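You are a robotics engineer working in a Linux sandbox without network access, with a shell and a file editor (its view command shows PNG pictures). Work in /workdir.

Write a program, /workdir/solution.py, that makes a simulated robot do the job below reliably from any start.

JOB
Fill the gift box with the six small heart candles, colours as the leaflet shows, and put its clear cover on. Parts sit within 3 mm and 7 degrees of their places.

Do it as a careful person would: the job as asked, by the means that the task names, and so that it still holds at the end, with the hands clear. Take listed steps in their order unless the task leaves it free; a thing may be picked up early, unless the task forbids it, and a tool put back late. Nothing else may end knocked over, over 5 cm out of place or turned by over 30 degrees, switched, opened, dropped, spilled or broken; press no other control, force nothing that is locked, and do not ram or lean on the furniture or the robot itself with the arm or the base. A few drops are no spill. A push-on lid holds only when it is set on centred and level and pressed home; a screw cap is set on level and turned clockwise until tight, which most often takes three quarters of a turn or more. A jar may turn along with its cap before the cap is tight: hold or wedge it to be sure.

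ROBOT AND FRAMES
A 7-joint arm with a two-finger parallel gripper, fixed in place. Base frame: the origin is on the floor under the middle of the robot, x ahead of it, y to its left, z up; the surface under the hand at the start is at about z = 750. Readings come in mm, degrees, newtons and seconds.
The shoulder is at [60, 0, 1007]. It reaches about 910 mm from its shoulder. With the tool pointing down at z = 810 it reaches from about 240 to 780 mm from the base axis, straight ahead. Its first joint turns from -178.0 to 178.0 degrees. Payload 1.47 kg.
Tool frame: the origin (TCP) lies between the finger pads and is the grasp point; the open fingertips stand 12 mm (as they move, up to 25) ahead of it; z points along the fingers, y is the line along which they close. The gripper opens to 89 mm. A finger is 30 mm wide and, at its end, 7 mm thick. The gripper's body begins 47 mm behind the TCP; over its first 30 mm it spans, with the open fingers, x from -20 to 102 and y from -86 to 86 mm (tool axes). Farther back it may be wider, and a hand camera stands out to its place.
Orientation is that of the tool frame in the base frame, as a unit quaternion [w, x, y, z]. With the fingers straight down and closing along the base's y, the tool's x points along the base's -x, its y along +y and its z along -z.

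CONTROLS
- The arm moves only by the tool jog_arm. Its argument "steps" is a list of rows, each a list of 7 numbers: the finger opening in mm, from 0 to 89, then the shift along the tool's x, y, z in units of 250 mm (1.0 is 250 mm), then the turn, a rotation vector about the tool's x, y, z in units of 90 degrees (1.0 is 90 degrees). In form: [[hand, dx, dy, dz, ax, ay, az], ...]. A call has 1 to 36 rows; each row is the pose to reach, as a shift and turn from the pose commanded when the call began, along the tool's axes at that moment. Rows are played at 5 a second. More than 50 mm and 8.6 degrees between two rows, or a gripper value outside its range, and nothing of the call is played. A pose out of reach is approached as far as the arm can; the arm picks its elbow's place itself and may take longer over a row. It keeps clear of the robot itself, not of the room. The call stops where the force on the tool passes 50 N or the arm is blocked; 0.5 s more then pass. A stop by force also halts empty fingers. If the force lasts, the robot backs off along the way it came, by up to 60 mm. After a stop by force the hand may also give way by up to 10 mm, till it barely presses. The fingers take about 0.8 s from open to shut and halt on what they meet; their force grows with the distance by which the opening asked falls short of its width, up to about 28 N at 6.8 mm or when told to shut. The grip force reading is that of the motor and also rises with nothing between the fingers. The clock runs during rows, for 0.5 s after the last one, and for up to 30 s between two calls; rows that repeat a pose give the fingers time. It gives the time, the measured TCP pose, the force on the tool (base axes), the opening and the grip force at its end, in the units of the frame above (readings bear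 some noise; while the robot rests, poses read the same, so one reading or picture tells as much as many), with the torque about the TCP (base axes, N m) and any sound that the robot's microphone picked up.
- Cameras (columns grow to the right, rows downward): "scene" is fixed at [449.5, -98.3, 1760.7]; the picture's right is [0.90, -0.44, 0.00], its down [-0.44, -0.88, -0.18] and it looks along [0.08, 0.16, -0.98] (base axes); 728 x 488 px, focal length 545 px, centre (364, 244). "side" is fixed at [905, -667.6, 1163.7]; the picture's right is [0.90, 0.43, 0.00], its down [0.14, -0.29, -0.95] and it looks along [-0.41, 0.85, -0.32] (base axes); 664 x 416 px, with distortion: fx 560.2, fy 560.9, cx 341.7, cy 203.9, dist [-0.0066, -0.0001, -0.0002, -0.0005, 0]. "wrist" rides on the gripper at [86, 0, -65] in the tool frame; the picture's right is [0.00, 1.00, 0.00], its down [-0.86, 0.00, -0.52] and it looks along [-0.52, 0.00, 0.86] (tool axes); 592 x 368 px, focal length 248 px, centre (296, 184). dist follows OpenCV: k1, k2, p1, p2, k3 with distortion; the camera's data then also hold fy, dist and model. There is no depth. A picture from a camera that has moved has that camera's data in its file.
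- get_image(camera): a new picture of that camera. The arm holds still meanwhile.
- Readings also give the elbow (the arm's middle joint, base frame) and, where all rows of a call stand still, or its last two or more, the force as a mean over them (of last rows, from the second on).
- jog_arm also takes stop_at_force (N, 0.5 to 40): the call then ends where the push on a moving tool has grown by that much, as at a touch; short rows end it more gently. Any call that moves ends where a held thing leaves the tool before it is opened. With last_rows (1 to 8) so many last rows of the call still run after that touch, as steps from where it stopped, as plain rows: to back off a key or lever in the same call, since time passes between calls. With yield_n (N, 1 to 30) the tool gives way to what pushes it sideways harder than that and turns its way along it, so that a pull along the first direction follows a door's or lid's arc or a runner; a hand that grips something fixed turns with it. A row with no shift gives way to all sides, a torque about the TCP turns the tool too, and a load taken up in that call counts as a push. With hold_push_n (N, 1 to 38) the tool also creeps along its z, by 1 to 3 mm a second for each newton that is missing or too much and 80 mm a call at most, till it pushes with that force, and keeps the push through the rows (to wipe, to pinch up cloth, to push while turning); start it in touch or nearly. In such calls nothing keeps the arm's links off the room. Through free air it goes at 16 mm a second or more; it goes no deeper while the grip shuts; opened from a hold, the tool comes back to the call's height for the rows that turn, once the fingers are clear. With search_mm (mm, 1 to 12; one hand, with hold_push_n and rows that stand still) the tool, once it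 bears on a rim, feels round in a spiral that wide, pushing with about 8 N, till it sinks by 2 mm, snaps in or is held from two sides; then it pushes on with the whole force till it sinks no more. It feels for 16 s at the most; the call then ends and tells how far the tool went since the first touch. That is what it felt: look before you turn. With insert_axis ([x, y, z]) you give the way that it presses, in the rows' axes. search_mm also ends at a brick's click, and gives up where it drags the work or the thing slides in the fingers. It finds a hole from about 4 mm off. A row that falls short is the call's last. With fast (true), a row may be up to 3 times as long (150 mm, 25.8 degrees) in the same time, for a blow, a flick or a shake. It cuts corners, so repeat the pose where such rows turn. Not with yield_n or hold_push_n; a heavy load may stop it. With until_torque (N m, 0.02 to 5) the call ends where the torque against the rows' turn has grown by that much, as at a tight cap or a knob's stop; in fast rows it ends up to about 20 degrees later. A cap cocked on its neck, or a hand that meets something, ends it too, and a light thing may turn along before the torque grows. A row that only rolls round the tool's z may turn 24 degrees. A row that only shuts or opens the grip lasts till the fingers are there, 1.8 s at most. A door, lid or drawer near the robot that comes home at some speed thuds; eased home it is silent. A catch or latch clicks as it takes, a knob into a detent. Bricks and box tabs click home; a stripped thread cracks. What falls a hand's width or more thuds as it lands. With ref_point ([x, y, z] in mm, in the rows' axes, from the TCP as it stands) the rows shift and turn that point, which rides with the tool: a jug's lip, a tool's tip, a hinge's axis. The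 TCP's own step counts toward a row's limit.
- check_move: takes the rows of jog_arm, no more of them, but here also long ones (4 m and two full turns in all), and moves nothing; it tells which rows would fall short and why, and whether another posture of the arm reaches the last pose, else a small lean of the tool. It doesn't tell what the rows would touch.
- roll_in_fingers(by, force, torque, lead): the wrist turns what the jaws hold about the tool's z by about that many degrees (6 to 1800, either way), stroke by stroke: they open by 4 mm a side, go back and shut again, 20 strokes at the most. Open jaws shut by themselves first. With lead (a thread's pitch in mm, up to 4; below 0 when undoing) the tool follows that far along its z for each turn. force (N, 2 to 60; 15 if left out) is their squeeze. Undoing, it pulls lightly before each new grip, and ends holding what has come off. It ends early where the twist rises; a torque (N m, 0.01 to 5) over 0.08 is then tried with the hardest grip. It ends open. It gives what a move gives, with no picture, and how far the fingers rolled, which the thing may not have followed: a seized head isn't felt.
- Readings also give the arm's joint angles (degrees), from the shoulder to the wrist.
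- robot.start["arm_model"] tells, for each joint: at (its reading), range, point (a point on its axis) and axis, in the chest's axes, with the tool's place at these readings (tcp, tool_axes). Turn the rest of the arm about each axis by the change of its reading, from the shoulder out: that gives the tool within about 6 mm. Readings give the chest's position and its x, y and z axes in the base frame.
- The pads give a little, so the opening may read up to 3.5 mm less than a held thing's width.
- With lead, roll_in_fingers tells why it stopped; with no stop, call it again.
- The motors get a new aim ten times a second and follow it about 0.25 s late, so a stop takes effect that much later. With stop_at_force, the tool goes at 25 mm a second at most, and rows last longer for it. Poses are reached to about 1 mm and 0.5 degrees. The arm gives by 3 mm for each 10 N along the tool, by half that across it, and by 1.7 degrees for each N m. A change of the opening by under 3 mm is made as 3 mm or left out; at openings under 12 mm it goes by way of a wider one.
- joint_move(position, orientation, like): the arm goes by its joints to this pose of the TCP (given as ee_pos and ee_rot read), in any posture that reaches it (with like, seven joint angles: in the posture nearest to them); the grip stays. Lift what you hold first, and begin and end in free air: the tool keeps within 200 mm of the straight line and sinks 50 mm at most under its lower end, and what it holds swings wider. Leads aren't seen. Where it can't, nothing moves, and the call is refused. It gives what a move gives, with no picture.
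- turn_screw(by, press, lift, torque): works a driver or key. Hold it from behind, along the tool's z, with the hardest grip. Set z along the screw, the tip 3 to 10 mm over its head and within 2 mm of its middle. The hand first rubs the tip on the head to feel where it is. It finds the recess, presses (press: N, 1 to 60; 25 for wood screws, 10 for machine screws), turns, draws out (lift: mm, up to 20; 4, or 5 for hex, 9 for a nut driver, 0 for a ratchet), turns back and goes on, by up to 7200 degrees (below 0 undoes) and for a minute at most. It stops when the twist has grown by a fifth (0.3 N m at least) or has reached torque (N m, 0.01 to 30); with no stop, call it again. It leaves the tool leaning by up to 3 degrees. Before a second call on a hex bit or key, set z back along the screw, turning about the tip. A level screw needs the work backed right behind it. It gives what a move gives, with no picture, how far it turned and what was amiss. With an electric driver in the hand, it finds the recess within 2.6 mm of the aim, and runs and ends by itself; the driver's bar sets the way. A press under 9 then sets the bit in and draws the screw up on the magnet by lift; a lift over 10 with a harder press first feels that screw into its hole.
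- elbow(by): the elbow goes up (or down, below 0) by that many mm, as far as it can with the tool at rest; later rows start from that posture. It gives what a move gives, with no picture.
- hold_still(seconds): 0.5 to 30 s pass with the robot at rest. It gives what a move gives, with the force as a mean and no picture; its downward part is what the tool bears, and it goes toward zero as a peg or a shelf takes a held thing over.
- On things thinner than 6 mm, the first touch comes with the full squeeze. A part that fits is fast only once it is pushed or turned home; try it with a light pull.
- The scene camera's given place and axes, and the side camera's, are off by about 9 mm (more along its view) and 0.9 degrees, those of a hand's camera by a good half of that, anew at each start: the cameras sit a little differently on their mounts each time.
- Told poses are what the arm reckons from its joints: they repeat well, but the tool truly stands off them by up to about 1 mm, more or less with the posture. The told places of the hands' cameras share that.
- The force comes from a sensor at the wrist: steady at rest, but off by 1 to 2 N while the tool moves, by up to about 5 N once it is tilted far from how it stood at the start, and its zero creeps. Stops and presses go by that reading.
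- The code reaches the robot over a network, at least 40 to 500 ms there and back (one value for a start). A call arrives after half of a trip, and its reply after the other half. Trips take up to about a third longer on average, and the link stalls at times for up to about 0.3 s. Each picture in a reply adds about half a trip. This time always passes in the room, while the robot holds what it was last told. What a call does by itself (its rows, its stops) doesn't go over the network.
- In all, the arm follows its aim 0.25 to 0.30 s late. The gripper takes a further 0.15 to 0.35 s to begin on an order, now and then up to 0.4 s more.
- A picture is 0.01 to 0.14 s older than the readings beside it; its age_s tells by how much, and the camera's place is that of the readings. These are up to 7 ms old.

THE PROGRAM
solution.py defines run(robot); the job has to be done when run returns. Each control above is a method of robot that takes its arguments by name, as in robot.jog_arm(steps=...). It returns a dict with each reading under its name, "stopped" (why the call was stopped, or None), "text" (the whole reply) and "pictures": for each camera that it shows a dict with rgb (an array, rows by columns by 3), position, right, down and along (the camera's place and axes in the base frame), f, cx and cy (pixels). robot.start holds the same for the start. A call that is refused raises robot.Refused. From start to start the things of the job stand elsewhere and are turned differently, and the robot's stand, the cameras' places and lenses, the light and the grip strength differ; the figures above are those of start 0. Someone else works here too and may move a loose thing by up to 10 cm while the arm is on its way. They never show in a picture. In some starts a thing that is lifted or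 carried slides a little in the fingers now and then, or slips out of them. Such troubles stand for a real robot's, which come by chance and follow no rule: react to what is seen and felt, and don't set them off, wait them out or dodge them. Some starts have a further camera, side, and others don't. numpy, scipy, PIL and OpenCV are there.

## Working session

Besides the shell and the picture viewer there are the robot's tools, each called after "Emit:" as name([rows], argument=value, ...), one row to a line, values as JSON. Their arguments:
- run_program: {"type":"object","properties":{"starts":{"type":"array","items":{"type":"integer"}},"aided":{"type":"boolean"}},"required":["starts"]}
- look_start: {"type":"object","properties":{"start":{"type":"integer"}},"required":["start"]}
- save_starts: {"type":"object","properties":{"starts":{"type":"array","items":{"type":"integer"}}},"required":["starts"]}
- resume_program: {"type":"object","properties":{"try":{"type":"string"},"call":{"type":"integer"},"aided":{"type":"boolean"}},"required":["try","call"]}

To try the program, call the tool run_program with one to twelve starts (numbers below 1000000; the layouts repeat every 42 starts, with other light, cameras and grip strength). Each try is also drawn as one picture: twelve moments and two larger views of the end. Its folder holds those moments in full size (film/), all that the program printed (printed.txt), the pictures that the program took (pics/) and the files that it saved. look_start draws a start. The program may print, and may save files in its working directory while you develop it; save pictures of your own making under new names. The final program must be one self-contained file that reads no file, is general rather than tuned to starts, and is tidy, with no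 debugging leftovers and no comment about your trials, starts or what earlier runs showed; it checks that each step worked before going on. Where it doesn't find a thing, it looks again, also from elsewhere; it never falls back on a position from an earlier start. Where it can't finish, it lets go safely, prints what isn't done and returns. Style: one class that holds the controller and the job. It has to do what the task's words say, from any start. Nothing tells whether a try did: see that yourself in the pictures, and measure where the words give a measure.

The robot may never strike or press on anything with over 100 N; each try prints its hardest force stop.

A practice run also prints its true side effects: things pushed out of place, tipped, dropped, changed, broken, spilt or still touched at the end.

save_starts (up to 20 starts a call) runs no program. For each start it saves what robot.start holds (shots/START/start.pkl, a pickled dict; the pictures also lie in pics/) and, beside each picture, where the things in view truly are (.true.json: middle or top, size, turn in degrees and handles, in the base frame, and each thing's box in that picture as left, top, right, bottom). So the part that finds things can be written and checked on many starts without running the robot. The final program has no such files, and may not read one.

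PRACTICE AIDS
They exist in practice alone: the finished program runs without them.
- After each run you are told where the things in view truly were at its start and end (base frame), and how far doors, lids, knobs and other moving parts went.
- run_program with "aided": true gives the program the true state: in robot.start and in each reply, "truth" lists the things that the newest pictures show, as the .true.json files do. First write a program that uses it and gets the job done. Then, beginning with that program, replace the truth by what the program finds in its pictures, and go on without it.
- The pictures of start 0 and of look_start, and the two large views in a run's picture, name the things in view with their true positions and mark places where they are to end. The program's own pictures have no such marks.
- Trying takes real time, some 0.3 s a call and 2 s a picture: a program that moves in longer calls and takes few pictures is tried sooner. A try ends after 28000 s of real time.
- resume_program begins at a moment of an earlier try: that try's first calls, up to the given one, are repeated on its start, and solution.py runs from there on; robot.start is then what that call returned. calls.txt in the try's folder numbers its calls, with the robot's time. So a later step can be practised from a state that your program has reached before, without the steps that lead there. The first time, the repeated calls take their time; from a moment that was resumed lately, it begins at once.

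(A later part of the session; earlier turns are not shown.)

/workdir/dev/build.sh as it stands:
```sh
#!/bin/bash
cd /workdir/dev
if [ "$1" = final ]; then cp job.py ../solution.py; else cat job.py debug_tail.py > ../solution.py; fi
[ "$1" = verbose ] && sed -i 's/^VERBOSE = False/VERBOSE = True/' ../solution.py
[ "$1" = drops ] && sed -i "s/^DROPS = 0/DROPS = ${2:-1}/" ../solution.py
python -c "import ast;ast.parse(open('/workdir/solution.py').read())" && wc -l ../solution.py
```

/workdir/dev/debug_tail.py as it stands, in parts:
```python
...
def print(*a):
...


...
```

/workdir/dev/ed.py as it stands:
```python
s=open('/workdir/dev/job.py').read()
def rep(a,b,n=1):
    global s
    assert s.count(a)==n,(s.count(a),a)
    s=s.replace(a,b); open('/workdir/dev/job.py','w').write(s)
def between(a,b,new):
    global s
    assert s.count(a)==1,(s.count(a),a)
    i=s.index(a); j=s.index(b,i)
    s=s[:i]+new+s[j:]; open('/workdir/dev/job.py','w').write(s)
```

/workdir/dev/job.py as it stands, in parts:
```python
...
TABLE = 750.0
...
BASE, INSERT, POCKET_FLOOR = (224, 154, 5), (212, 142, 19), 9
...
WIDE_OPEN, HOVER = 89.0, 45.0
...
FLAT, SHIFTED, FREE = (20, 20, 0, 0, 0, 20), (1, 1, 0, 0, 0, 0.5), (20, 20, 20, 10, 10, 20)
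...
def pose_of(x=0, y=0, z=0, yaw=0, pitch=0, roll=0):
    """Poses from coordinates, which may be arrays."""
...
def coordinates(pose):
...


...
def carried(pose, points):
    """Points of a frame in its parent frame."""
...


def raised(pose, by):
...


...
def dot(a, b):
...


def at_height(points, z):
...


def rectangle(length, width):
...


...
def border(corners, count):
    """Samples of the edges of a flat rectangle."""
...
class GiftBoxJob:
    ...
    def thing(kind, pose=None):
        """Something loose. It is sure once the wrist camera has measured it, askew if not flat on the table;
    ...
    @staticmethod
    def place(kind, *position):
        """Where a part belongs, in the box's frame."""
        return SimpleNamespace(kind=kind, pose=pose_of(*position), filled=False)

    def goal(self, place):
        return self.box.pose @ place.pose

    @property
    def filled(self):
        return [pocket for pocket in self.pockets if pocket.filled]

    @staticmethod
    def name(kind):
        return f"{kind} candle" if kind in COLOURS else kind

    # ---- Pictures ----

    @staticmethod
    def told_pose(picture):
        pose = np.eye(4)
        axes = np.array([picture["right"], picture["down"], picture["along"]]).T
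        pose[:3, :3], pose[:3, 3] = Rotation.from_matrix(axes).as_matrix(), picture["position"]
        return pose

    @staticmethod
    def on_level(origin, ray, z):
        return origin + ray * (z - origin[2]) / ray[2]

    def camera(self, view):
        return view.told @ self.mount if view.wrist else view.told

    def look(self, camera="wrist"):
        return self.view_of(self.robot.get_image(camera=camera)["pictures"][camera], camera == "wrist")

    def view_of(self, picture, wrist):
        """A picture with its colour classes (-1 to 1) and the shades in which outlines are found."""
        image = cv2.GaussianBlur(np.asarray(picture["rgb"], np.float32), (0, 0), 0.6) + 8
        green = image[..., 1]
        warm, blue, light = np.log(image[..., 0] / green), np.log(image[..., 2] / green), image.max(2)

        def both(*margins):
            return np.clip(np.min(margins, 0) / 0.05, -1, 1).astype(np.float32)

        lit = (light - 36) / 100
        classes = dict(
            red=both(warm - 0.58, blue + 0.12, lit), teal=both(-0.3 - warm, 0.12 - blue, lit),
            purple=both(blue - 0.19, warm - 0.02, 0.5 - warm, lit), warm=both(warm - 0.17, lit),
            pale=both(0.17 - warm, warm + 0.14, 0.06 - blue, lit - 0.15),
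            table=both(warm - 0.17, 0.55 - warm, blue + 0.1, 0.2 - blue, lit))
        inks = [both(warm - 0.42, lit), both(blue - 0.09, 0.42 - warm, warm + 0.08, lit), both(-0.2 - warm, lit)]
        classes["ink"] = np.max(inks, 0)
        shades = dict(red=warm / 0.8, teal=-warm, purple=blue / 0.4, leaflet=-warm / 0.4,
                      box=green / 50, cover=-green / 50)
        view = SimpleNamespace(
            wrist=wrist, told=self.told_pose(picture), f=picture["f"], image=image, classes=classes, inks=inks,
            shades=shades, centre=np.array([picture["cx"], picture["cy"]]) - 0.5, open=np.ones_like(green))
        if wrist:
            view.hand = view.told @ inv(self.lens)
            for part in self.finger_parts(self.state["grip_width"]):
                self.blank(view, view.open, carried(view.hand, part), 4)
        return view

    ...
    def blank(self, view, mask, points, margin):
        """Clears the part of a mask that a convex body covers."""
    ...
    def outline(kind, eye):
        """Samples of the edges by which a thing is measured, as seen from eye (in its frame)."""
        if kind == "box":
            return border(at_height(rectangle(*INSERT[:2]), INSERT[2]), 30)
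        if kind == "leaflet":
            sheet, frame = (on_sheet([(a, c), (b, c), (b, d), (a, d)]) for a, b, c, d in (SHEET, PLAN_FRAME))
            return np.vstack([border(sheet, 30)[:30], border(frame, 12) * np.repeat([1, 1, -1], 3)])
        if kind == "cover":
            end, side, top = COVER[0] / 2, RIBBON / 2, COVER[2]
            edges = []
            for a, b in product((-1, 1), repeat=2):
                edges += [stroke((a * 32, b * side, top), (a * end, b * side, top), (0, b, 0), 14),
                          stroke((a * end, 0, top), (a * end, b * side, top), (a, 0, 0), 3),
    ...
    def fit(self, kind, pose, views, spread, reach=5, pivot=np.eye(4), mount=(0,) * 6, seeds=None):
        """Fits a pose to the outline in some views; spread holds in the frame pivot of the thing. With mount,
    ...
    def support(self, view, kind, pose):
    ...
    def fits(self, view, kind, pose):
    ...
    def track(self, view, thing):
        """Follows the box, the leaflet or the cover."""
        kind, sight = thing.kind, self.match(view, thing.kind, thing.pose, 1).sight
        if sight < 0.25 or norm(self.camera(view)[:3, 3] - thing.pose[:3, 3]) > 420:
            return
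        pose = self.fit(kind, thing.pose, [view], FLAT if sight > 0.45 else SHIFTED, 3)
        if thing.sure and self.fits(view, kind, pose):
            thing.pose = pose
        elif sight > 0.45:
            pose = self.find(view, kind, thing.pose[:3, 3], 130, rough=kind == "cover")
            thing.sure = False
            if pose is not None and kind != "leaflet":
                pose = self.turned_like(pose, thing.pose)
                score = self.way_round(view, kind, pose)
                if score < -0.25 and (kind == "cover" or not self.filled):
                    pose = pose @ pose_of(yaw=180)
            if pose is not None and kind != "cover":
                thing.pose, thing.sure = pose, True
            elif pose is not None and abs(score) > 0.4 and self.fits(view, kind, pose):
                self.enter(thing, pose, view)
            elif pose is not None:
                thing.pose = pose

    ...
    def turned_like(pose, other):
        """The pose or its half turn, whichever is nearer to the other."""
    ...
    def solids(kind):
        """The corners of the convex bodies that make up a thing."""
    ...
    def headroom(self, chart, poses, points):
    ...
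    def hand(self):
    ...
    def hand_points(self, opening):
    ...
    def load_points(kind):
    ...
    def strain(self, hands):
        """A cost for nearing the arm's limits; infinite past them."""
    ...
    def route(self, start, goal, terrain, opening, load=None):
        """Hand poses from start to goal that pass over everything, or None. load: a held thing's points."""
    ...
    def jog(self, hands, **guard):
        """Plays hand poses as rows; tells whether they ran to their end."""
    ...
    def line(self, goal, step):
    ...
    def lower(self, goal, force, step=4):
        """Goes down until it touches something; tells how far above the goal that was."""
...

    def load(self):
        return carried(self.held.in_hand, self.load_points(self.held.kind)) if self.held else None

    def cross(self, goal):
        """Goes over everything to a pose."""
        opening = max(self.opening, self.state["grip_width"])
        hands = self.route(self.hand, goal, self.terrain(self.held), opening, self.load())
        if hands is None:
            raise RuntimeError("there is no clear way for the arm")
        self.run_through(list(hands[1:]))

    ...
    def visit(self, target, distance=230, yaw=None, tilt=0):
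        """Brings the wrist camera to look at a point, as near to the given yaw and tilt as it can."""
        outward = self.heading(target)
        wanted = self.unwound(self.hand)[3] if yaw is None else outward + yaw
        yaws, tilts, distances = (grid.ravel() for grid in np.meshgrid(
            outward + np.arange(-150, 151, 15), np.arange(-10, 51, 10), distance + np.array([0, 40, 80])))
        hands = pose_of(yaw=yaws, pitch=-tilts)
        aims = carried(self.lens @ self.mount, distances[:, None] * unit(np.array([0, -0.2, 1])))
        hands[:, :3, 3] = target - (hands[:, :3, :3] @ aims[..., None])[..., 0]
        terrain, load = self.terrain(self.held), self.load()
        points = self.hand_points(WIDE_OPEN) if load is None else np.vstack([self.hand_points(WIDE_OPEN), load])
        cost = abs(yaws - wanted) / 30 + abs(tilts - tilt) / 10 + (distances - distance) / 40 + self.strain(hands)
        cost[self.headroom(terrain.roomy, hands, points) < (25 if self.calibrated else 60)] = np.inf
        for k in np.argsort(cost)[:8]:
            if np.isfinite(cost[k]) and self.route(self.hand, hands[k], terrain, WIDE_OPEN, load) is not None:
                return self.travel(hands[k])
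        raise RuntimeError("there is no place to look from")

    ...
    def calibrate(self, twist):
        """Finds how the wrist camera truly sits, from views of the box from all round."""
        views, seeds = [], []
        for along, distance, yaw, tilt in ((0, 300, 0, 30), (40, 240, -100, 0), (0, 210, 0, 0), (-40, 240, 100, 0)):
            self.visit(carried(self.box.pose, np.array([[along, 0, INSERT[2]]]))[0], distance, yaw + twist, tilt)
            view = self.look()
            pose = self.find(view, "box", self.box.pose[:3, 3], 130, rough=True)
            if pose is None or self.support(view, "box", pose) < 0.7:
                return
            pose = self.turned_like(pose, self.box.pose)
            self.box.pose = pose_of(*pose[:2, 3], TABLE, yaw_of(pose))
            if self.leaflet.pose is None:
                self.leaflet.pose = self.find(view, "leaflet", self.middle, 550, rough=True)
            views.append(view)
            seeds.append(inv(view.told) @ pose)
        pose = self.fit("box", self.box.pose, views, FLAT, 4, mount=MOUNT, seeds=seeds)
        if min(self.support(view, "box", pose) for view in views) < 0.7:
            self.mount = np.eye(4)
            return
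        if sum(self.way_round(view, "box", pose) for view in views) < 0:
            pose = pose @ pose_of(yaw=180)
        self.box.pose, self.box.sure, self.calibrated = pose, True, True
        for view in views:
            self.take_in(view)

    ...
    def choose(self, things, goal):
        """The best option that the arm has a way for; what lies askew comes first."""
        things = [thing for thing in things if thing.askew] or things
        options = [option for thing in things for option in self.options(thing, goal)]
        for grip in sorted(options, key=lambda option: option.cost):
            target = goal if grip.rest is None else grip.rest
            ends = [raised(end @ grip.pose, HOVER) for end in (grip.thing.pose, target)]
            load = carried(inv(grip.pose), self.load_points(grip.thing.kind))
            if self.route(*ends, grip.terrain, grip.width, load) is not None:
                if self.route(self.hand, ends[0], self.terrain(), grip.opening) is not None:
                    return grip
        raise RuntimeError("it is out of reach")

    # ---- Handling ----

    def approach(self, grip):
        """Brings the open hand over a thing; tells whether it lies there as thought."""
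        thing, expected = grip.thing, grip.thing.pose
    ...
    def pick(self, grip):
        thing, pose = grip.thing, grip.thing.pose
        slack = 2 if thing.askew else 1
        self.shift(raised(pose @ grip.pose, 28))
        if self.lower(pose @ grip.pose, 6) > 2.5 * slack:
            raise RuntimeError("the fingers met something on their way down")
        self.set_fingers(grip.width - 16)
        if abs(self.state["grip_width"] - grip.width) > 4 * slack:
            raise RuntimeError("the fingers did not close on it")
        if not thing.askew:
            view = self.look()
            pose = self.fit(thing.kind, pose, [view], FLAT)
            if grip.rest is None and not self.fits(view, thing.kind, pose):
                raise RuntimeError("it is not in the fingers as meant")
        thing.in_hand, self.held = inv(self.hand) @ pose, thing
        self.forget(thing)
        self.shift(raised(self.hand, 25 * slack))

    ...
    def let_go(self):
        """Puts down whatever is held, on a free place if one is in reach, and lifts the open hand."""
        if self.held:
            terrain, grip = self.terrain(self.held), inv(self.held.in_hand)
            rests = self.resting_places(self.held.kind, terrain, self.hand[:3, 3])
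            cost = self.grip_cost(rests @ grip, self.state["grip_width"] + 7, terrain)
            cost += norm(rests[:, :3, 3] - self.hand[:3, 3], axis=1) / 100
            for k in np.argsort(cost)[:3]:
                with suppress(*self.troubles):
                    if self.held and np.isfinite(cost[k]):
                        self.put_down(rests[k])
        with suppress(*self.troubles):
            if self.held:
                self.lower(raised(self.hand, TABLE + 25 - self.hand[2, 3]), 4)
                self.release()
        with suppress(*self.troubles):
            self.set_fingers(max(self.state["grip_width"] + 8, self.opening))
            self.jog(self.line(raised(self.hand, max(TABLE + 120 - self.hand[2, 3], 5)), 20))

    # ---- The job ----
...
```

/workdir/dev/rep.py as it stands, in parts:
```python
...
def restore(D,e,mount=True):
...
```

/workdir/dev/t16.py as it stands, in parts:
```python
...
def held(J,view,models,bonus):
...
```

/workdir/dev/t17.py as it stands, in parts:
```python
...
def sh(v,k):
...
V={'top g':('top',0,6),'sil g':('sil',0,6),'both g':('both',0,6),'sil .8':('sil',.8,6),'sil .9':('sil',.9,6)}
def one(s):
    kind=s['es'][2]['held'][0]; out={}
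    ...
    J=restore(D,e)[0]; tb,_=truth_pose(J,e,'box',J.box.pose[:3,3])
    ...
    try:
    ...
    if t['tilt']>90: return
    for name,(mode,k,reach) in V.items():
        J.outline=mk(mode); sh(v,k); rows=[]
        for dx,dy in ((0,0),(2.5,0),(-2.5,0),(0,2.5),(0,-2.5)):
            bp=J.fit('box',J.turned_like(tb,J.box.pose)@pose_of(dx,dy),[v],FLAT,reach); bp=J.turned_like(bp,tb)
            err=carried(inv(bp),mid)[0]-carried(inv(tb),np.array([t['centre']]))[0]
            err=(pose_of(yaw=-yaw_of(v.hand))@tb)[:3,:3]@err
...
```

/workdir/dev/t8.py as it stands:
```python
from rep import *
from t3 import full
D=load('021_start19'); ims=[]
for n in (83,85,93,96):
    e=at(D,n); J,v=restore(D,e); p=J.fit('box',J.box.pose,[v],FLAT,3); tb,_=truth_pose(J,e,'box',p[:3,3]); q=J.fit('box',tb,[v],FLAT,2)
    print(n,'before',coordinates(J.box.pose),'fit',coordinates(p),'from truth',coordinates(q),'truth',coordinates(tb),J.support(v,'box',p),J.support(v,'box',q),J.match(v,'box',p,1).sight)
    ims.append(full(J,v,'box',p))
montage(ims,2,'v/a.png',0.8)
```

```bash
cd /workdir/dev && export OMP_NUM_THREADS=1 && python - <<'EOF'
import re
s=open('t17.py').read()
s=re.sub(r"V=\{.*\}\n","V={'both 4':('both',0,4,0),'both 5':('both',0,5,0),'both 5 m':('both',0,5,1),'both 6 m':('both',0,6,1),'both 5 .4':('both',.4,5,0),'both 5 .4 m':('both',.4,5,1)}\n",s).replace("(mode,k,reach) in","(mode,k,reach,m) in")
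s=s.replace("    for name,(mode","""    op=v.open.copy(); op2=op.copy()
    for c,q in [(f.kind,J.goal(f)) for f in J.filled]+([(kind,p)] if kind!='cover' else []): J.blank(v,op2,carried(q,J.solids(c)[0]),1)
    for name,(mode""").replace("sh(v,k); rows","sh(v,k); v.open=op2 if m and kind!='cover' else op; rows")
open('t17.py','w').write(s)
EOF
time python t17.py; python - <<'EOF'
import pickle,numpy as np
np.set_printoptions(precision=1,suppress=True,linewidth=200)
O=pickle.load(open('/workdir/dev/R.pkl','rb'))
for k,r,n,o in O:
    if max(np.linalg.norm(a[:,:2],axis=1).max() for a in o.values())>2.4: print(k,r,n,*[f"{a[0,:2]}/{np.linalg.norm(a[:,:2],axis=1).max():.1f}" for a in o.values()])
EOF
```

```text
0 both 4 139 mean [0.5  0.11 0.8 ] sd [0.84 0.57 0.09] p50/90/max 0.89 1.89 5.22 >2: 20 unstable 18 minsup [0.51 0.56 0.56 0.56]
0 both 5 139 mean [0.5  0.12 0.8 ] sd [0.84 0.57 0.09] p50/90/max 0.90 1.84 4.27 >2: 14 unstable 10 minsup [0.51 0.56 0.56 0.57]
0 both 5 m 139 mean [0.5  0.11 0.83] sd [0.85 0.58 0.25] p50/90/max 0.90 1.84 4.64 >2: 15 unstable 11 minsup [0. 0. 0. 0.]
0 both 6 m 139 mean [0.5  0.11 0.83] sd [0.85 0.57 0.25] p50/90/max 0.90 1.84 11.96 >2: 14 unstable 11 minsup [0. 0. 0. 0.]
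0 both 5 .4 139 mean [0.49 0.12 0.8 ] sd [0.84 0.58 0.09] p50/90/max 0.90 1.80 2.99 >2: 12 unstable 9 minsup [0.51 0.55 0.57 0.58]
0 both 5 .4 m 139 mean [0.49 0.11 0.84] sd [0.84 0.58 0.25] p50/90/max 0.91 1.82 4.71 >2: 13 unstable 11 minsup [0. 0. 0. 0.]
1 both 4 28 mean [-0.22 -0.08  0.65] sd [0.67 0.87 0.1 ] p50/90/max 0.88 1.92 2.68 >2: 3 unstable 6 minsup [0.51 0.52 0.53 0.55]
1 both 5 28 mean [-0.28 -0.06  0.65] sd [0.68 0.87 0.11] p50/90/max 0.91 1.92 2.66 >2: 4 unstable 5 minsup [0.49 0.5  0.51 0.52]
1 both 5 m 28 mean [-0.28 -0.06  0.65] sd [0.68 0.87 0.11] p50/90/max 0.91 1.92 2.66 >2: 4 unstable 5 minsup [0.49 0.5  0.51 0.52]
1 both 6 m 28 mean [-0.34 -0.06  0.64] sd [0.69 0.91 0.11] p50/90/max 0.93 1.92 2.82 >2: 4 unstable 4 minsup [0.45 0.49 0.51 0.52]
1 both 5 .4 28 mean [-0.26 -0.06  0.65] sd [0.66 0.87 0.1 ] p50/90/max 0.90 1.88 2.14 >2: 1 unstable 4 minsup [0.51 0.51 0.51 0.52]
1 both 5 .4 m 28 mean [-0.26 -0.06  0.65] sd [0.66 0.87 0.1 ] p50/90/max 0.90 1.88 2.14 >2: 1 unstable 4 minsup [0.51 0.51 0.51 0.52]
teal 017_start10 79 [-0.3 -0.7]/0.8 [-0.3 -0.7]/4.3 [-0.3 -0.7]/4.6 [-0.3 -0.7]/1.7 [-0.3 -0.6]/3.0 [-0.3 -0.6]/4.7
red 017_start10 96 [-0.2  0.9]/0.9 [-0.2  0.9]/0.9 [-0.2  1. ]/3.0 [-0.2  1. ]/3.1 [-0.2  0.9]/0.9 [-0.2  1. ]/2.8
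red 017_start4 27 [ 1.5 -0.5]/2.8 [ 1.5 -0.4]/2.7 [ 1.5 -0.4]/2.7 [ 1.5 -0.4]/2.6 [ 1.5 -0.5]/2.8 [ 1.5 -0.5]/2.8
purple 017_start6 44 [2.4 0.6]/2.5 [2.4 0.6]/2.5 [2.4 0.6]/2.5 [2.4 0.6]/2.5 [2.4 0.6]/2.5 [2.4 0.6]/2.5
red 017_start7 23 [ 1.6 -0.8]/2.6 [ 1.6 -0.8]/2.5 [ 1.6 -0.8]/2.5 [ 1.6 -0.8]/2.2 [ 1.6 -0.8]/2.4 [ 1.6 -0.8]/2.4
cover 017_start7 128 [-0.1  1.8]/2.7 [-0.1  1.9]/2.7 [-0.1  1.9]/2.7 [-0.9  2.2]/2.8 [-0.1  1.8]/1.9 [-0.1  1.8]/1.9
purple 017_start8 43 [1.4 0.6]/4.4 [1.4 0.6]/1.5 [1.4 0.6]/1.5 [1.4 0.6]/1.5 [1.3 0.6]/1.5 [1.3 0.6]/1.5
teal 017_start8 60 [0.8 0.2]/5.2 [0.8 0.2]/0.8 [0.8 0.2]/0.8 [0.8 0.2]/0.8 [0.8 0.2]/0.8 [0.8 0.2]/0.8
teal 017_start8 77 [2.5 0.2]/2.6 [2.5 0.2]/2.6 [2.5 0.2]/2.6 [2.5 0.2]/2.6 [2.5 0.2]/2.5 [2.5 0.2]/2.5
red 020_start11 285 [0.4 0.3]/4.9 [0.4 0.3]/0.6 [0.4 0.3]/0.6 [0.4 0.3]/0.6 [0.4 0.3]/0.5 [0.4 0.3]/0.6
teal 021_start13 96 [2.2 1. ]/2.4 [2.2 1. ]/2.4 [2.2 1. ]/2.4 [2.2 1. ]/2.4 [2.3 1. ]/2.5 [2.2 1. ]/2.4
red 021_start16 52 [1.  0.5]/3.8 [1.  0.5]/1.1 [1.  0.5]/1.1 [1.  0.5]/1.1 [1.  0.4]/1.1 [1.  0.4]/1.1
purple 021_start16 152 [ 2.5 -0.4]/2.5 [ 2.5 -0.4]/2.5 [ 2.5 -0.4]/2.5 [ 2.5 -0.4]/2.5 [ 2.5 -0.4]/2.5 [ 2.5 -0.4]/2.5
purple 021_start17 57 [2.  0.7]/2.1 [2.  0.7]/2.1 [2.3 0.8]/2.4 [2.2 0.6]/12.0 [2.1 0.7]/2.2 [2.3 0.7]/2.4
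teal 021_start17 82 [1.1 0.4]/4.8 [1.2 0.4]/1.2 [1.2 0.4]/1.2 [1.3 0.6]/1.6 [1.1 0.4]/1.2 [1.1 0.4]/1.2
red 021_start18 24 [ 0.5 -2.4]/2.5 [ 0.5 -2.4]/2.5 [ 0.5 -2.4]/2.5 [ 0.5 -2.4]/2.5 [ 0.4 -2.4]/2.5 [ 0.4 -2.4]/2.5
teal 021_start19 78 [0.8 0.6]/3.9 [0.8 0.6]/1.0 [0.8 0.6]/1.0 [0.8 0.6]/1.0 [0.8 0.6]/1.0 [0.8 0.6]/1.0
teal 021_start20 68 [ 1.4 -0.1]/3.5 [ 1.4 -0.1]/4.2 [ 1.4 -0.1]/4.2 [ 1.4 -0.1]/3.7 [ 1.4 -0.1]/1.4 [ 1.4 -0.1]/1.4
real	1m14.452s
user	2m12.304s
sys	0m0.649s
```

```bash
cd /workdir/dev && export OMP_NUM_THREADS=1 && python - <<'EOF'
from ed import *
rep('''            return border(at_height(rectangle(*INSERT[:2]), INSERT[2]), 30)
''','''            top = border(at_height(rectangle(*INSERT[:2]), INSERT[2]), 30)
            foot = top[dot(top[:, 6:], eye - top[:, :3])[:, 0] > 0]
            foot[:, 2] = BASE[2]
            return np.vstack([top, foot])
''')
rep("box=green / 50, cover","box=(green - 0.4 * image[..., 0]) / 39, cover")
rep("FLAT if sight > 0.45 else SHIFTED, 3)","FLAT if sight > 0.45 else SHIFTED, 5 if kind == \"box\" else 3)")
rep('''        if not thing.askew:
            view = self.look()
            pose = self.fit(thing.kind, pose, [view], FLAT)
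            if grip.rest is None and not self.fits(view, thing.kind, pose):
                raise RuntimeError("it is not in the fingers as meant")
        thing.in_hand, self.held = inv(self.hand) @ pose, thing
''','''        view = self.look()
        if not thing.askew:
            pose = self.fit(thing.kind, pose, [view], FLAT)
            if grip.rest is None and not self.fits(view, thing.kind, pose):
                raise RuntimeError("it is not in the fingers as meant")
        thing.in_hand, self.held = inv(view.hand) @ pose, thing
''')
EOF
python t8.py; python t11.py; python t12.py
```

```text
83 before [687.2 137.3 750.  -47.7   0.    0. ] fit [687.4 137.3 750.  -47.8   0.    0. ] from truth [687.5 137.3 750.  -47.9   0.    0. ] truth [688. 140. 750. -48.   0.   0.] 0.8483264124690618 0.8465480096097623 0.7466666666666667
85 before [687.5 137.3 750.  -47.8   0.    0. ] fit [689.6 140.  750.  -48.1   0.    0. ] from truth [689.6 140.  750.  -48.1   0.    0. ] truth [688. 140. 750. -48.   0.   0.] 0.0 0.0 0.20555555555555555
93 before [687.5 137.3 750.  -47.8   0.    0. ] fit [688.3 140.8 750.  -47.8   0.    0. ] from truth [688.3 140.8 750.  -47.8   0.    0. ] truth [688. 140. 750. -48.   0.   0.] 0.8077307995462475 0.8062821475921385 0.68
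96 before [685.2 137.9 750.  -47.9   0.    0. ] fit [684.7 137.8 750.  -47.8   0.    0. ] from truth [688.3 141.  750.  -47.8   0.    0. ] truth [688. 140. 750. -48.   0.   0.] 0.5330532968212103 0.8191205549418056 0.62
017_start3  0.99/0.99/0.99/0.99/0.99  0.99/0.99/0.99/0.99/0.99  0.99/0.99/0.99/0.99/0.99  0.99/0.99/0.99/0.99/0.99  0.16s
017_start4  0.99/0.99/0.99/0.99/0.99  0.99/0.99/0.99/0.99/0.99  0.99/0.99/0.99/0.99/0.99  0.99/0.99/0.99/0.99/0.99  0.17s
017_start5  1.00/0.99/0.99/1.00/0.99  0.99/0.99/0.99/0.99/0.99  0.99/0.99/0.99/0.99/0.99  0.98/0.98/0.98/0.98/0.98  0.17s
017_start6  0.99/0.99/0.99/0.99/0.99  0.99/0.99/0.99/0.99/0.99  0.99/0.99/0.99/0.99/0.99  0.99/0.99/0.99/0.99/0.99  0.15s
017_start7  0.99/0.99/0.99/0.99/0.99  0.99/0.99/0.99/0.99/0.99  0.99/0.99/0.99/0.99/0.99  0.99/0.99/0.99/0.99/0.99  0.14s
017_start8  0.99/0.99/0.99/0.99/0.99  0.99/0.99/0.99/0.99/0.99  0.99/0.99/0.99/0.99/0.99  0.99/0.99/0.99/0.99/0.99  0.13s
017_start9  0.99/0.99/0.99/0.99/0.99  0.99/0.99/0.99/0.99/0.99  0.99/0.99/0.99/0.99/0.99  0.99/0.99/0.99/0.99/0.99  0.15s
017_start10  0.99/0.99/0.99/0.99/0.99  0.99/0.99/0.99/0.99/0.99  0.99/0.99/0.99/0.99/0.99  0.98/0.98/0.98/0.99/0.98  0.14s
018_start0  0.99/0.99/0.99/0.99/0.99  0.99/0.99/0.99/0.99/0.99  0.99/0.99/0.99/0.99/0.99  0.99/0.99/0.99/0.99/0.99  0.14s
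020_start2  0.99/0.99/0.99/0.99/0.99  0.99/0.99/0.99/0.99/0.99  0.99/0.99/0.99/0.99/0.99  0.99/0.99/0.99/0.99/0.99  0.15s
020_start11  0.97/0.97/0.97/0.97/0.97  0.98/0.98/0.98/0.98/0.98  0.99/0.99/0.99/0.99/0.99  0.99/0.99/0.99/0.99/0.99  0.15s
020_start12  0.97/0.97/0.97/0.97/0.97  0.99/0.99/0.99/0.99/0.99  0.99/0.99/0.99/0.99/0.99  0.99/0.99/0.99/0.99/0.99  0.15s
020_start13  0.98/0.98/0.98/0.98/0.98  0.98/0.98/0.98/0.98/0.98  0.98/0.98/0.98/0.98/0.98  0.16s
020_start14  0.99/0.99/0.99/0.99/0.99  0.99/0.99/0.99/0.99/0.99  0.99/0.99/0.99/0.99/0.99  0.99/0.99/0.99/0.99/0.99  0.14s
020_start15  0.98/0.98/0.98/0.98/0.98  0.99/0.99/0.99/0.99/0.99  0.99/0.99/0.99/0.99/0.99  0.99/0.99/0.99/0.99/0.99  0.15s
0 295
017_start3 0 [1.15, 2.58, -1.64, 0.6, 0.0, -0.3] [0.98, 0.98, 0.98, 0.98] [-0.6 -0.2]
017_start3 1 [1.2, 2.61, -1.63, 0.6, -0.01, -0.29] [0.98, 0.98, 0.98, 0.98] [-0.6 -0.2]
017_start3 2 [1.41, 2.54, -1.63, 0.5, -0.02, -0.3] [0.98, 0.98, 0.98, 0.98] [-0.6 -0.3]
017_start4 0 [0.44, 1.91, 9.76, -0.11, 0.1, -0.12] [0.98, 0.98, 0.98, 0.98] [ 0.5 -0.1]
017_start4 1 [0.46, 1.87, 9.75, -0.14, 0.11, -0.13] [0.98, 0.98, 0.98, 0.98] [ 0.5 -0.1]
017_start4 2 [0.38, 1.97, 9.78, -0.02, 0.09, -0.12] [0.98, 0.98, 0.98, 0.98] [ 0.5 -0.1]
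017_start5 0 [-0.62, 3.81, -9.56, -0.19, 0.49, -0.12] [0.98, 0.96, 0.97, 0.97] [ 1.1 -0.2]
017_start5 1 [-0.47, 3.81, -9.57, -0.25, 0.48, -0.12] [0.97, 0.96, 0.97, 0.97] [ 1.1 -0.2]
017_start5 2 [-0.71, 3.88, -9.55, -0.16, 0.5, -0.11] [0.98, 0.96, 0.97, 0.97] [ 1.1 -0.2]
017_start6 0 [3.61, -2.48, 4.46, -0.16, -0.33, 0.04] [0.99, 0.99, 0.99, 0.98] [-1.   0.3]
017_start6 1 [3.61, -2.41, 4.47, -0.11, -0.34, 0.05] [0.98, 0.99, 0.99, 0.99] [-1.   0.3]
017_start6 2 [3.6, -2.43, 4.46, -0.17, -0.32, 0.05] [0.99, 0.99, 0.99, 0.98] [-1.   0.3]
017_start7 0 [-1.53, 2.2, 7.17, -0.34, -0.27, 0.59] [0.99, 0.99, 0.98, 0.97] [-1.2  0.7]
017_start7 1 [-1.45, 2.19, 7.17, -0.42, -0.26, 0.59] [0.99, 0.98, 0.98, 0.97] [-1.2  0.6]
017_start7 2 [-1.56, 2.19, 7.16, -0.28, -0.29, 0.58] [0.99, 0.99, 0.98, 0.97] [-1.2  0.7]
017_start8 0 [-0.6, 3.95, 7.89, 0.36, 0.29, 0.16] [0.97, 0.98, 0.95, 0.98] [ 0.5 -1.6]
017_start8 1 [-0.56, 3.91, 7.9, 0.35, 0.28, 0.15] [0.97, 0.98, 0.95, 0.98] [ 0.5 -1.6]
017_start8 2 [-0.34, 3.94, 7.91, 0.25, 0.27, 0.16] [0.97, 0.98, 0.95, 0.98] [ 0.5 -1.6]
017_start9 0 [-0.63, 4.77, -1.2, 0.53, -0.31, 0.01] [0.98, 0.99, 0.98, 0.98] [1.2 0.3]
017_start9 1 [-0.45, 4.74, -1.2, 0.46, -0.33, 0.01] [0.98, 0.99, 0.98, 0.98] [1.2 0.3]
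017_start9 2 [-0.59, 4.74, -1.21, 0.5, -0.31, 0.0] [0.98, 0.99, 0.98, 0.98] [1.2 0.3]
017_start10 0 [-2.55, -3.56, -7.51, 0.01, -0.36, -0.11] [0.99, 0.98, 0.99, 0.98] [-0.5 -0. ]
017_start10 1 [-2.6, -3.48, -7.5, 0.03, -0.35, -0.09] [0.99, 0.98, 0.99, 0.98] [-0.5 -0. ]
017_start10 2 [-2.51, -3.39, -7.5, -0.03, -0.35, -0.08] [0.99, 0.98, 0.99, 0.98] [-0.5 -0. ]
018_start0 0 [5.36, -3.52, 5.52, 0.17, 0.29, -0.26] [0.98, 0.98, 0.98, 0.98] [-1.   0.6]
018_start0 1 [5.41, -3.59, 5.5, 0.09, 0.3, -0.27] [0.98, 0.98, 0.99, 0.98] [-1.   0.6]
018_start0 2 [5.44, -3.57, 5.51, 0.1, 0.29, -0.26] [0.98, 0.98, 0.99, 0.98] [-1.   0.6]
019_start2 0 [-1.06, 9.95, 1.62, 0.53, -0.09, 0.24] [0.98, 0.97, 0.98, 0.97] [-0.2 -0.2]
019_start2 1 [-1.16, 10.01, 1.61, 0.56, -0.08, 0.25] [0.98, 0.98, 0.98, 0.97] [-0.2 -0.2]
019_start2 2 [-1.18, 10.04, 1.62, 0.57, -0.08, 0.25] [0.98, 0.98, 0.98, 0.96] [-0.2 -0.2]
020_start2 0 [-0.47, 9.94, 1.68, 0.31, -0.12, 0.27] [0.99, 0.99, 0.99, 0.97] [-0.2 -0.5]
020_start2 1 [-0.23, 9.83, 1.67, 0.23, -0.15, 0.25] [0.99, 0.99, 0.99, 0.98] [-0.2 -0.5]
020_start2 2 [-0.32, 9.91, 1.67, 0.26, -0.14, 0.26] [0.99, 0.99, 0.99, 0.97] [-0.2 -0.5]
020_start11 0 [-1.18, 4.2, 1.52, -0.01, -0.04, 0.77] [0.93, 0.95, 0.98, 0.98] [-2.2 -1.1]
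020_start11 1 [-1.24, 4.19, 1.53, 0.01, -0.04, 0.77] [0.93, 0.94, 0.97, 0.98] [-2.2 -1.1]
020_start11 2 [-1.27, 4.18, 1.52, 0.0, -0.03, 0.77] [0.94, 0.94, 0.98, 0.98] [-2.2 -1.1]
020_start12 0 [3.97, 2.42, -4.55, 0.54, -0.37, -0.44] [0.97, 0.99, 0.99, 0.99] [ 0.5 -0.8]
020_start12 1 [3.98, 2.46, -4.55, 0.56, -0.38, -0.43] [0.97, 0.99, 0.99, 0.99] [ 0.5 -0.8]
020_start12 2 [4.02, 2.29, -4.57, 0.49, -0.37, -0.47] [0.97, 0.99, 0.99, 0.99] [ 0.5 -0.9]
020_start14 0 [1.78, -3.76, 1.45, -0.27, -0.36, 0.26] [0.99, 0.99, 0.98, 0.96] [1.  0.4]
020_start14 1 [1.92, -3.87, 1.44, -0.36, -0.36, 0.24] [0.99, 0.99, 0.98, 0.97] [1.  0.3]
020_start14 2 [1.77, -3.82, 1.45, -0.27, -0.35, 0.24] [0.99, 0.99, 0.98, 0.96] [1.  0.4]
020_start15 0 [-2.34, -0.24, -0.19, -0.53, -0.28, 0.16] [0.97, 0.99, 0.99, 0.98] [ 1. -0.]
020_start15 1 [-2.38, -0.2, -0.18, -0.52, -0.28, 0.17] [0.97, 0.99, 0.99, 0.98] [ 1. -0.]
020_start15 2 [-2.32, -0.24, -0.19, -0.51, -0.29, 0.16] [0.97, 0.99, 0.99, 0.98] [ 1. -0.]
```

```bash
cd /workdir/dev && export OMP_NUM_THREADS=1 && python - <<'EOF'
s=open('t17.py').read()
i=s.index("    op=v.open.copy()"); j=s.index("            err=carried(inv(bp)")
s=s[:i]+'''    for name,(N,reach) in V.items():
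        rows=[]
        for dx,dy in ((0,0),(3.5,0),(-3.5,0),(0,3.5),(0,-3.5)):
            st=J.turned_like(tb,J.box.pose)@pose_of(dx,dy)
            bp=max([J.fit('box',st@pose_of(*n),[v],FLAT,reach) for n in N],key=lambda q:J.support(v,'box',q)); bp=J.turned_like(bp,tb)
'''+s[j:]
import re
s=re.sub(r"V=\{.*\}\n","V={'one 5':([(0,0)],5),'five 4':([(0,0),(4,0),(-4,0),(0,4),(0,-4)],4),'four 4':([(3,3),(-3,-3),(-3,3),(3,-3)],4)}\n",s)
open('t18.py','w').write(s)
EOF
time python t18.py; python - <<'EOF'
import pickle,numpy as np
np.set_printoptions(precision=1,suppress=True,linewidth=200)
O=pickle.load(open('/workdir/dev/R.pkl','rb'))
for k,r,n,o in O:
    if max(np.linalg.norm(a[:,:2],axis=1).max() for a in list(o.values())[1:])>2.4: print(k,r,n,*[f"{a[0,:2]}/{np.linalg.norm(a[:,:2],axis=1).max():.1f}" for a in o.values()])
EOF
```

```text
0 one 5 139 mean [0.49 0.12 0.8 ] sd [0.84 0.58 0.09] p50/90/max 0.91 1.87 11.37 >2: 23 unstable 21 minsup [0.51 0.55 0.57 0.58]
0 five 4 139 mean [0.48 0.1  0.8 ] sd [0.83 0.66 0.09] p50/90/max 0.90 1.81 2.88 >2: 11 unstable 7 minsup [0.52 0.57 0.58 0.6 ]
0 four 4 139 mean [0.48 0.11 0.8 ] sd [0.83 0.59 0.09] p50/90/max 0.90 1.80 2.85 >2: 11 unstable 7 minsup [0.52 0.57 0.58 0.6 ]
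1 one 5 28 mean [-0.26 -0.06  0.65] sd [0.66 0.87 0.1 ] p50/90/max 0.92 1.90 2.41 >2: 2 unstable 8 minsup [0.51 0.51 0.51 0.52]
1 five 4 28 mean [-0.02 -0.1   0.67] sd [0.61 0.82 0.09] p50/90/max 0.87 1.82 1.92 >2: 0 unstable 3 minsup [0.51 0.57 0.58 0.58]
1 four 4 28 mean [-0.05 -0.11  0.67] sd [0.56 0.83 0.09] p50/90/max 0.88 1.83 2.13 >2: 1 unstable 4 minsup [0.51 0.57 0.58 0.58]
red 017_start4 27 [ 1.5 -0.5]/2.8 [ 1.6 -2.4]/2.9 [ 1.5 -0.5]/2.9
purple 017_start6 44 [2.4 0.6]/2.5 [2.4 0.6]/2.5 [2.4 0.6]/2.5
red 017_start7 23 [ 1.6 -0.8]/2.6 [ 1.4 -2.2]/2.6 [ 1.6 -0.8]/2.6
teal 017_start8 77 [2.5 0.2]/2.5 [2.5 0.2]/2.5 [2.5 0.2]/2.5
teal 021_start13 96 [2.3 1. ]/2.5 [2.2 0.9]/2.4 [2.3 1. ]/2.4
purple 021_start16 152 [ 2.5 -0.4]/2.5 [ 2.5 -0.4]/2.5 [ 2.5 -0.4]/2.5
red 021_start18 24 [ 0.4 -2.4]/2.5 [ 0.5 -2.4]/2.5 [ 0.4 -2.4]/2.5
real	1m58.312s
user	3m24.658s
sys	0m0.706s
```

```bash
cd /workdir/dev && export OMP_NUM_THREADS=1 && python - <<'EOF'
from ed import *
rep('''        pose = self.fit(kind, thing.pose, [view], FLAT if sight > 0.45 else SHIFTED, 5 if kind == "box" else 3)
''','''        pose = self.fit(kind, thing.pose, [view], FLAT if sight > 0.45 else SHIFTED, 3)
        for shift in rectangle(6, 6) if kind == "box" and sight > 0.45 else ():
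            # The top and the foot of a wall lie close together, and a fit can take one for the other.
            other = self.fit(kind, thing.pose @ pose_of(*shift), [view], FLAT, 4)
            if self.support(view, kind, other) > self.support(view, kind, pose) + 0.05:
                pose = other
''')
EOF
sed -n '/Setback/,$p' ../runs/021_start13/debug.txt | head -40; grep -n -B8 -A6 "out of reach" ../runs/021_start18/debug.txt | head -60
```

```text
Setback with the teal candle: it slipped out of the fingers
  [61] MOVED small teal heart candle [459.0, 251.0, 762.0] 2.0 tilt 0
  [63] confirm 2 other teal[471.2 230.8   0.   -3.5   0.    0. ] err[ 12.2 -20.2   0. ] yaw-5.5 tilt0
  [67] confirm 2 sure teal[ 478.6  387.4    0.  -112.9    0.     0. ] err[-0.4  0.4  0. ] yaw-0.9 tilt0
[67] CHOOSE teal [ 478.6  387.4 -112.9] grip [36.1 90.   0. ] stage None 0.2s
  hover teal[ 479.4  387.7    0.  -112.4    0.     0. ] err[0.4 0.7 0. ] yaw-0.4 tilt0
  [71] lower(pick) left 0.3 [ 0.7 -0.5]
  held w 46.8 vs plan [-0.7 -1.2 -0.3 -0.1  0.   0.1]
  [76] inhand same sup0.89>0.89 teal [-0.4  1.6  0.3] yaw-0.9 tilt0 | box [0.6 0.6 0.5] yaw0.0 tilt0 0.84
  [79] inhand same sup0.87>0.87 teal [-0.2  1.  -0.4] yaw-0.9 tilt0 | box [0.9 0.7 0.5] yaw-0.0 tilt0 0.77
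  [81] lower(insert) left 2.5 [ 0.1 -0.1]
  [84] SITS True [0.1 1.1 0.4] sup0.97/0.69 [0.4 0.4 0. ] yaw-0.5 tilt0 t 133.7
[84] CHOOSE teal [458.4 251.7   2.6] grip [36.1 90.   0. ] stage None 0.1s
  hover teal[458.4 251.5   0.    2.2   0.    0. ] err[-0.6  0.5  0. ] yaw0.2 tilt0
  [88] lower(pick) left 0.3 [0.6 0.2]
  held w 46.8 vs plan [-1.   0.4 -0.7 -0.1  0.   0. ]
  [93] inhand CHANGE[ 0.5 -0.2  0.2  0.5 -0.  -0.6] sup0.74>0.90 teal [0.4 0.6 0.3] yaw-0.3 tilt0 | box [-1.   0.9  0.5] yaw0.1 tilt0 0.81
  [96] inhand same sup0.82>0.82 teal [ 1.   0.1 -0.1] yaw-0.5 tilt1 | box [-1.   0.5  0.5] yaw0.3 tilt0 0.78
  [98] lower(insert) left 2.8 [ 1.1 -0. ]
  [101] SITS True [0.4 0.4 0. ] sup0.97/0.69 [-0.1 -0.5  0. ] yaw-0.8 tilt0 t 159.3
[101] CHOOSE red [544.7 473.9 166.3] grip [ 36.1 -90.    0. ] stage None 0.1s
  hover red[543.7 474.9   0.  166.7   0.    0. ] err[-0.3 -0.1  0. ] yaw-0.3 tilt0
  [105] lower(pick) left -0.1 [0.2 0.5]
  held w 46.8 vs plan [ 1.6  0.4  0.  -0.1  0.1  0.1]
  [110] inhand same sup0.85>0.85 red [-1.2 -1.9  0.1] yaw0.0 tilt0 | box [-0.8 -0.1  0.5] yaw0.1 tilt0 0.88
  [113] inhand same sup0.84>0.84 red [-1.3 -1.7  0.3] yaw-0.5 tilt0 | box [-0.6 -0.3  0.5] yaw0.1 tilt0 0.87
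  [115] lower(insert) left 10.7 [-0.2 -0.7]
  [117] inhand CHANGE[-1.1 -2.7  1.8 -0.7 -0.1 -1.2] sup0.88>0.96 red [-2.1  0.5  1.9] yaw-0.7 tilt0 | box [-0.8  0.1  0.5] yaw0.1 tilt0 0.83
  [119] lower(insert) left 13.1 [-0.4  0.5]
  [121] inhand same sup0.95>0.95 red [-2.8  0.3  2.2] yaw-0.9 tilt2 | box [-0.4 -0.4  0.5] yaw0.1 tilt0 0.83
  [123] lower(insert) left 4.6 [ 0.1 -0.8]
  [126] SITS True [ 0.  -0.4  0.5] sup0.94/0.47 [-0.8 -0.3  0. ] yaw-0.3 tilt0 t 190.9
[126] CHOOSE purple [642.9 423.8  11.6] grip [ 38.6 130.   20. ] stage None 0.7s
  hover purple[642.2 424.2   0.   12.8   0.    0. ] err[-0.8  0.2  0. ] yaw0.8 tilt0
  [130] lower(pick) left -0.1 [0.3 0.2]
  [133] jog_arm n=3 t=201.8 pos=[644.5, 428.6, 813.5] w=30.4 F=[-0.1, -0.5, 0.1] q=[32, 64, 22, 49, -42, 70, -86] stopped in row 3: the held thing left the tool; the commanded pose is 
Setback with the purple candle: it slipped out of the fingers
Setback with the purple candle: there is no place to look from
Setback with the purple candle: there is no place to look from
Setback with the purple candle: there is no place to look from
78-[150] CHOOSE red [ 567.5  298.9 -141.4] grip [36.1 90.   0. ] stage None 0.2s
79-  hover red[ 568.8  298.8    0.  -141.4    0.     0. ] err[0.8 0.8 0. ] yaw-0.4 tilt0
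80-  [154] lower(pick) left -0.2 [-0.3 -0.3]
81-  held w 46.7 vs plan [-0.5  0.3 -0.3  0.2  0.1  0.3]
82-  [159] inhand CHANGE[ 1.8 -2.2 -1.8  0.8 -0.4 -1.1] sup0.51>0.96 red [-0.5  0.5 -1.8] yaw0.3 tilt0 | box [0.4 1.  0.5] yaw-0.2 tilt0 0.62
83-  [162] inhand same sup0.92>0.92 red [-0.5  0.3 -2.2] yaw0.7 tilt1 | box [0.3 0.9 0.5] yaw-0.2 tilt0 0.62
84-  [164] lower(insert) left 1.3 [-0.5 -0.1]
85-  [167] SITS True [-0.7  1.6  0.6] sup0.94/0.69 [ 0.6  2.2 -0. ] yaw0.4 tilt0 t 245.8
86:Setback with the purple candle: it is out of reach
87:Setback with the purple candle: it is out of reach
88:Setback with the purple candle: it is out of reach
89:Setback with the purple candle: it is out of reach
90:Setback with the purple candle: it is out of reach
91:Setback with the purple candle: it is out of reach
92:Setback with the purple candle: it is out of reach
93:Setback with the purple candle: it is out of reach
94-  [184] SITS True [ 0.  -1.1  2.9] sup0.84/0.52 [ 0.7  1.  -0. ] yaw1.8 tilt0 t 272.4
95-  [184] SITS True [-0.6 -0.5  2.1] sup0.83/0.74 [-0.1  2.  -0. ] yaw0.9 tilt0 t 272.4
96-  [184] SITS True [-1.7 -0.5 -2.9] sup0.88/0.51 [-0.7  2.  -0. ] yaw-2.1 tilt0 t 272.4
97-  [184] SITS True [ 0.4 -0.5 -0.1] sup0.96/0.62 [ 1.   1.4 -0. ] yaw-0.3 tilt0 t 272.4
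98-  [184] SITS True [-0.9  1.3  0.8] sup0.88/0.69 [ 0.5  2.8 -0. ] yaw0.6 tilt0 t 272.4
99:Setback with the purple candle: it is out of reach
100:Setback with the purple candle: it is out of reach
101:Setback with the purple candle: it is out of reach
102:Setback with the purple candle: it is out of reach
103:Setback with the purple candle: it is out of reach
104:Setback with the purple candle: it is out of reach
105:Setback with the purple candle: it is out of reach
106:Setback with the purple candle: it is out of reach
107-Not done: 1 of the candles, and the cover.
108-calls 201 clock 299.9 cpu 24
```

```bash
cd /workdir/dev && export OMP_NUM_THREADS=1 && python - <<'EOF'
from ed import *
rep('''        terrain, load = self.terrain(self.held), self.load()
        points = self.hand_points(WIDE_OPEN) if load is None else np.vstack([self.hand_points(WIDE_OPEN), load])
        cost = abs(yaws - wanted)''','''        terrain, points = self.terrain(self.held), self.bulk()
        cost = abs(yaws - wanted)''')
rep("self.route(self.hand, hands[k], terrain, WIDE_OPEN, load) is not None","self.route(self.hand, hands[k], terrain, self.width, self.load()) is not None")
rep('''        opening = max(self.opening, self.state["grip_width"])
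        hands = self.route(self.hand, goal, self.terrain(self.held), opening, self.load())
''','''        hands = self.route(self.hand, goal, self.terrain(self.held), self.width, self.load())
''')
rep('''    def load(self):
        return carried(self.held.in_hand, self.load_points(self.held.kind)) if self.held else None
''','''    @property
    def width(self):
        return max(self.opening, self.state["grip_width"])

    def load(self):
        return carried(self.held.in_hand, self.load_points(self.held.kind)) if self.held else None

    def bulk(self):
        """Points of the hand as it is now, and of what it holds."""
        return np.vstack([self.hand_points(self.width), *([self.load()] if self.held else [])])

    def back_off(self):
        """Lifts the hand off the table, then takes the shortest step to a pose from which routes can begin."""
        self.jog(self.line(raised(self.hand, max(TABLE + 80 - self.hand[2, 3], 1)), 20))
        steps = np.array(list(product(*[range(-75, 76, 15)] * 2, range(0, 61, 15), (-8, 0, 8))))
        steps = steps[np.argsort(norm(steps, axis=1))]
        hands = pose_of(*(coordinates(self.hand) + np.c_[steps, np.zeros((len(steps), 2))]).T)
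        free = self.headroom(self.terrain(self.held).roomy, hands, self.bulk()) > 14
        free &= np.isfinite(self.strain(hands))
        if free.any():
            self.lower(hands[free.argmax()], 8, 10)
''')
rep('''        if self.held:
            terrain, grip = self.terrain(self.held), inv(self.held.in_hand)
''','''        with suppress(*self.troubles):
            if self.held:
                self.back_off()
        if self.held:
            terrain, grip = self.terrain(self.held), inv(self.held.in_hand)
''')
rep('''            self.jog(self.line(raised(self.hand, max(TABLE + 120 - self.hand[2, 3], 5)), 20))
''','''            self.back_off()
''')
rep('''                    return grip
        raise RuntimeError("it is out of reach")
''','''                    return grip
        if things[0].askew or things[0] is self.cover:
            raise RuntimeError("it is out of reach")
        for thing in things:
            thing.askew = True
        return self.choose(things, goal)
''')
rep('''        """The best option that the arm has a way for; what lies askew comes first."""
''','''        """The best option that the arm has a way for. What lies askew comes first; a candle that is hemmed in
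        is treated like one that lies askew, which allows grips from all round."""
''')
EOF
cat > t8.py <<'EOF'
from rep import *
import time
D=load('021_start18'); e=[e for e in D['log'] if e['n']<=184][-1]; J,v=restore(D,e)
J.opening=54
for c in J.candles: print(c.kind,coordinates(c.pose),c.sure, carried(inv(J.leaflet.pose),c.pose[None,:3,3]))
t=time.time(); g=J.choose([c for c in J.candles if c.kind=='purple'],J.goal(J.pockets[5])); print(coordinates(g.pose),g.cost,coordinates(g.rest),time.time()-t)
D=load('021_start13'); e=D['log'][-1]; J,v=restore(D,e)
print(e['n'],coordinates(J.hand))
EOF
python t8.py
```

```text
purple [629.8 340.8 750.  143.6   0.    0. ] True [[-401.6   18.     0. ]]
[ 3.9  0.1 25.9  0.  15.   0. ] 7.884634223063852 [594.3 356.2 752.  160.   -5.    0. ] 1.777780294418335
150 [644.3 428.5 905.2 142.8  19.6  -0.3]
```

```bash
cd /workdir/dev && ./build.sh
```

```text
1535 ../solution.py
```

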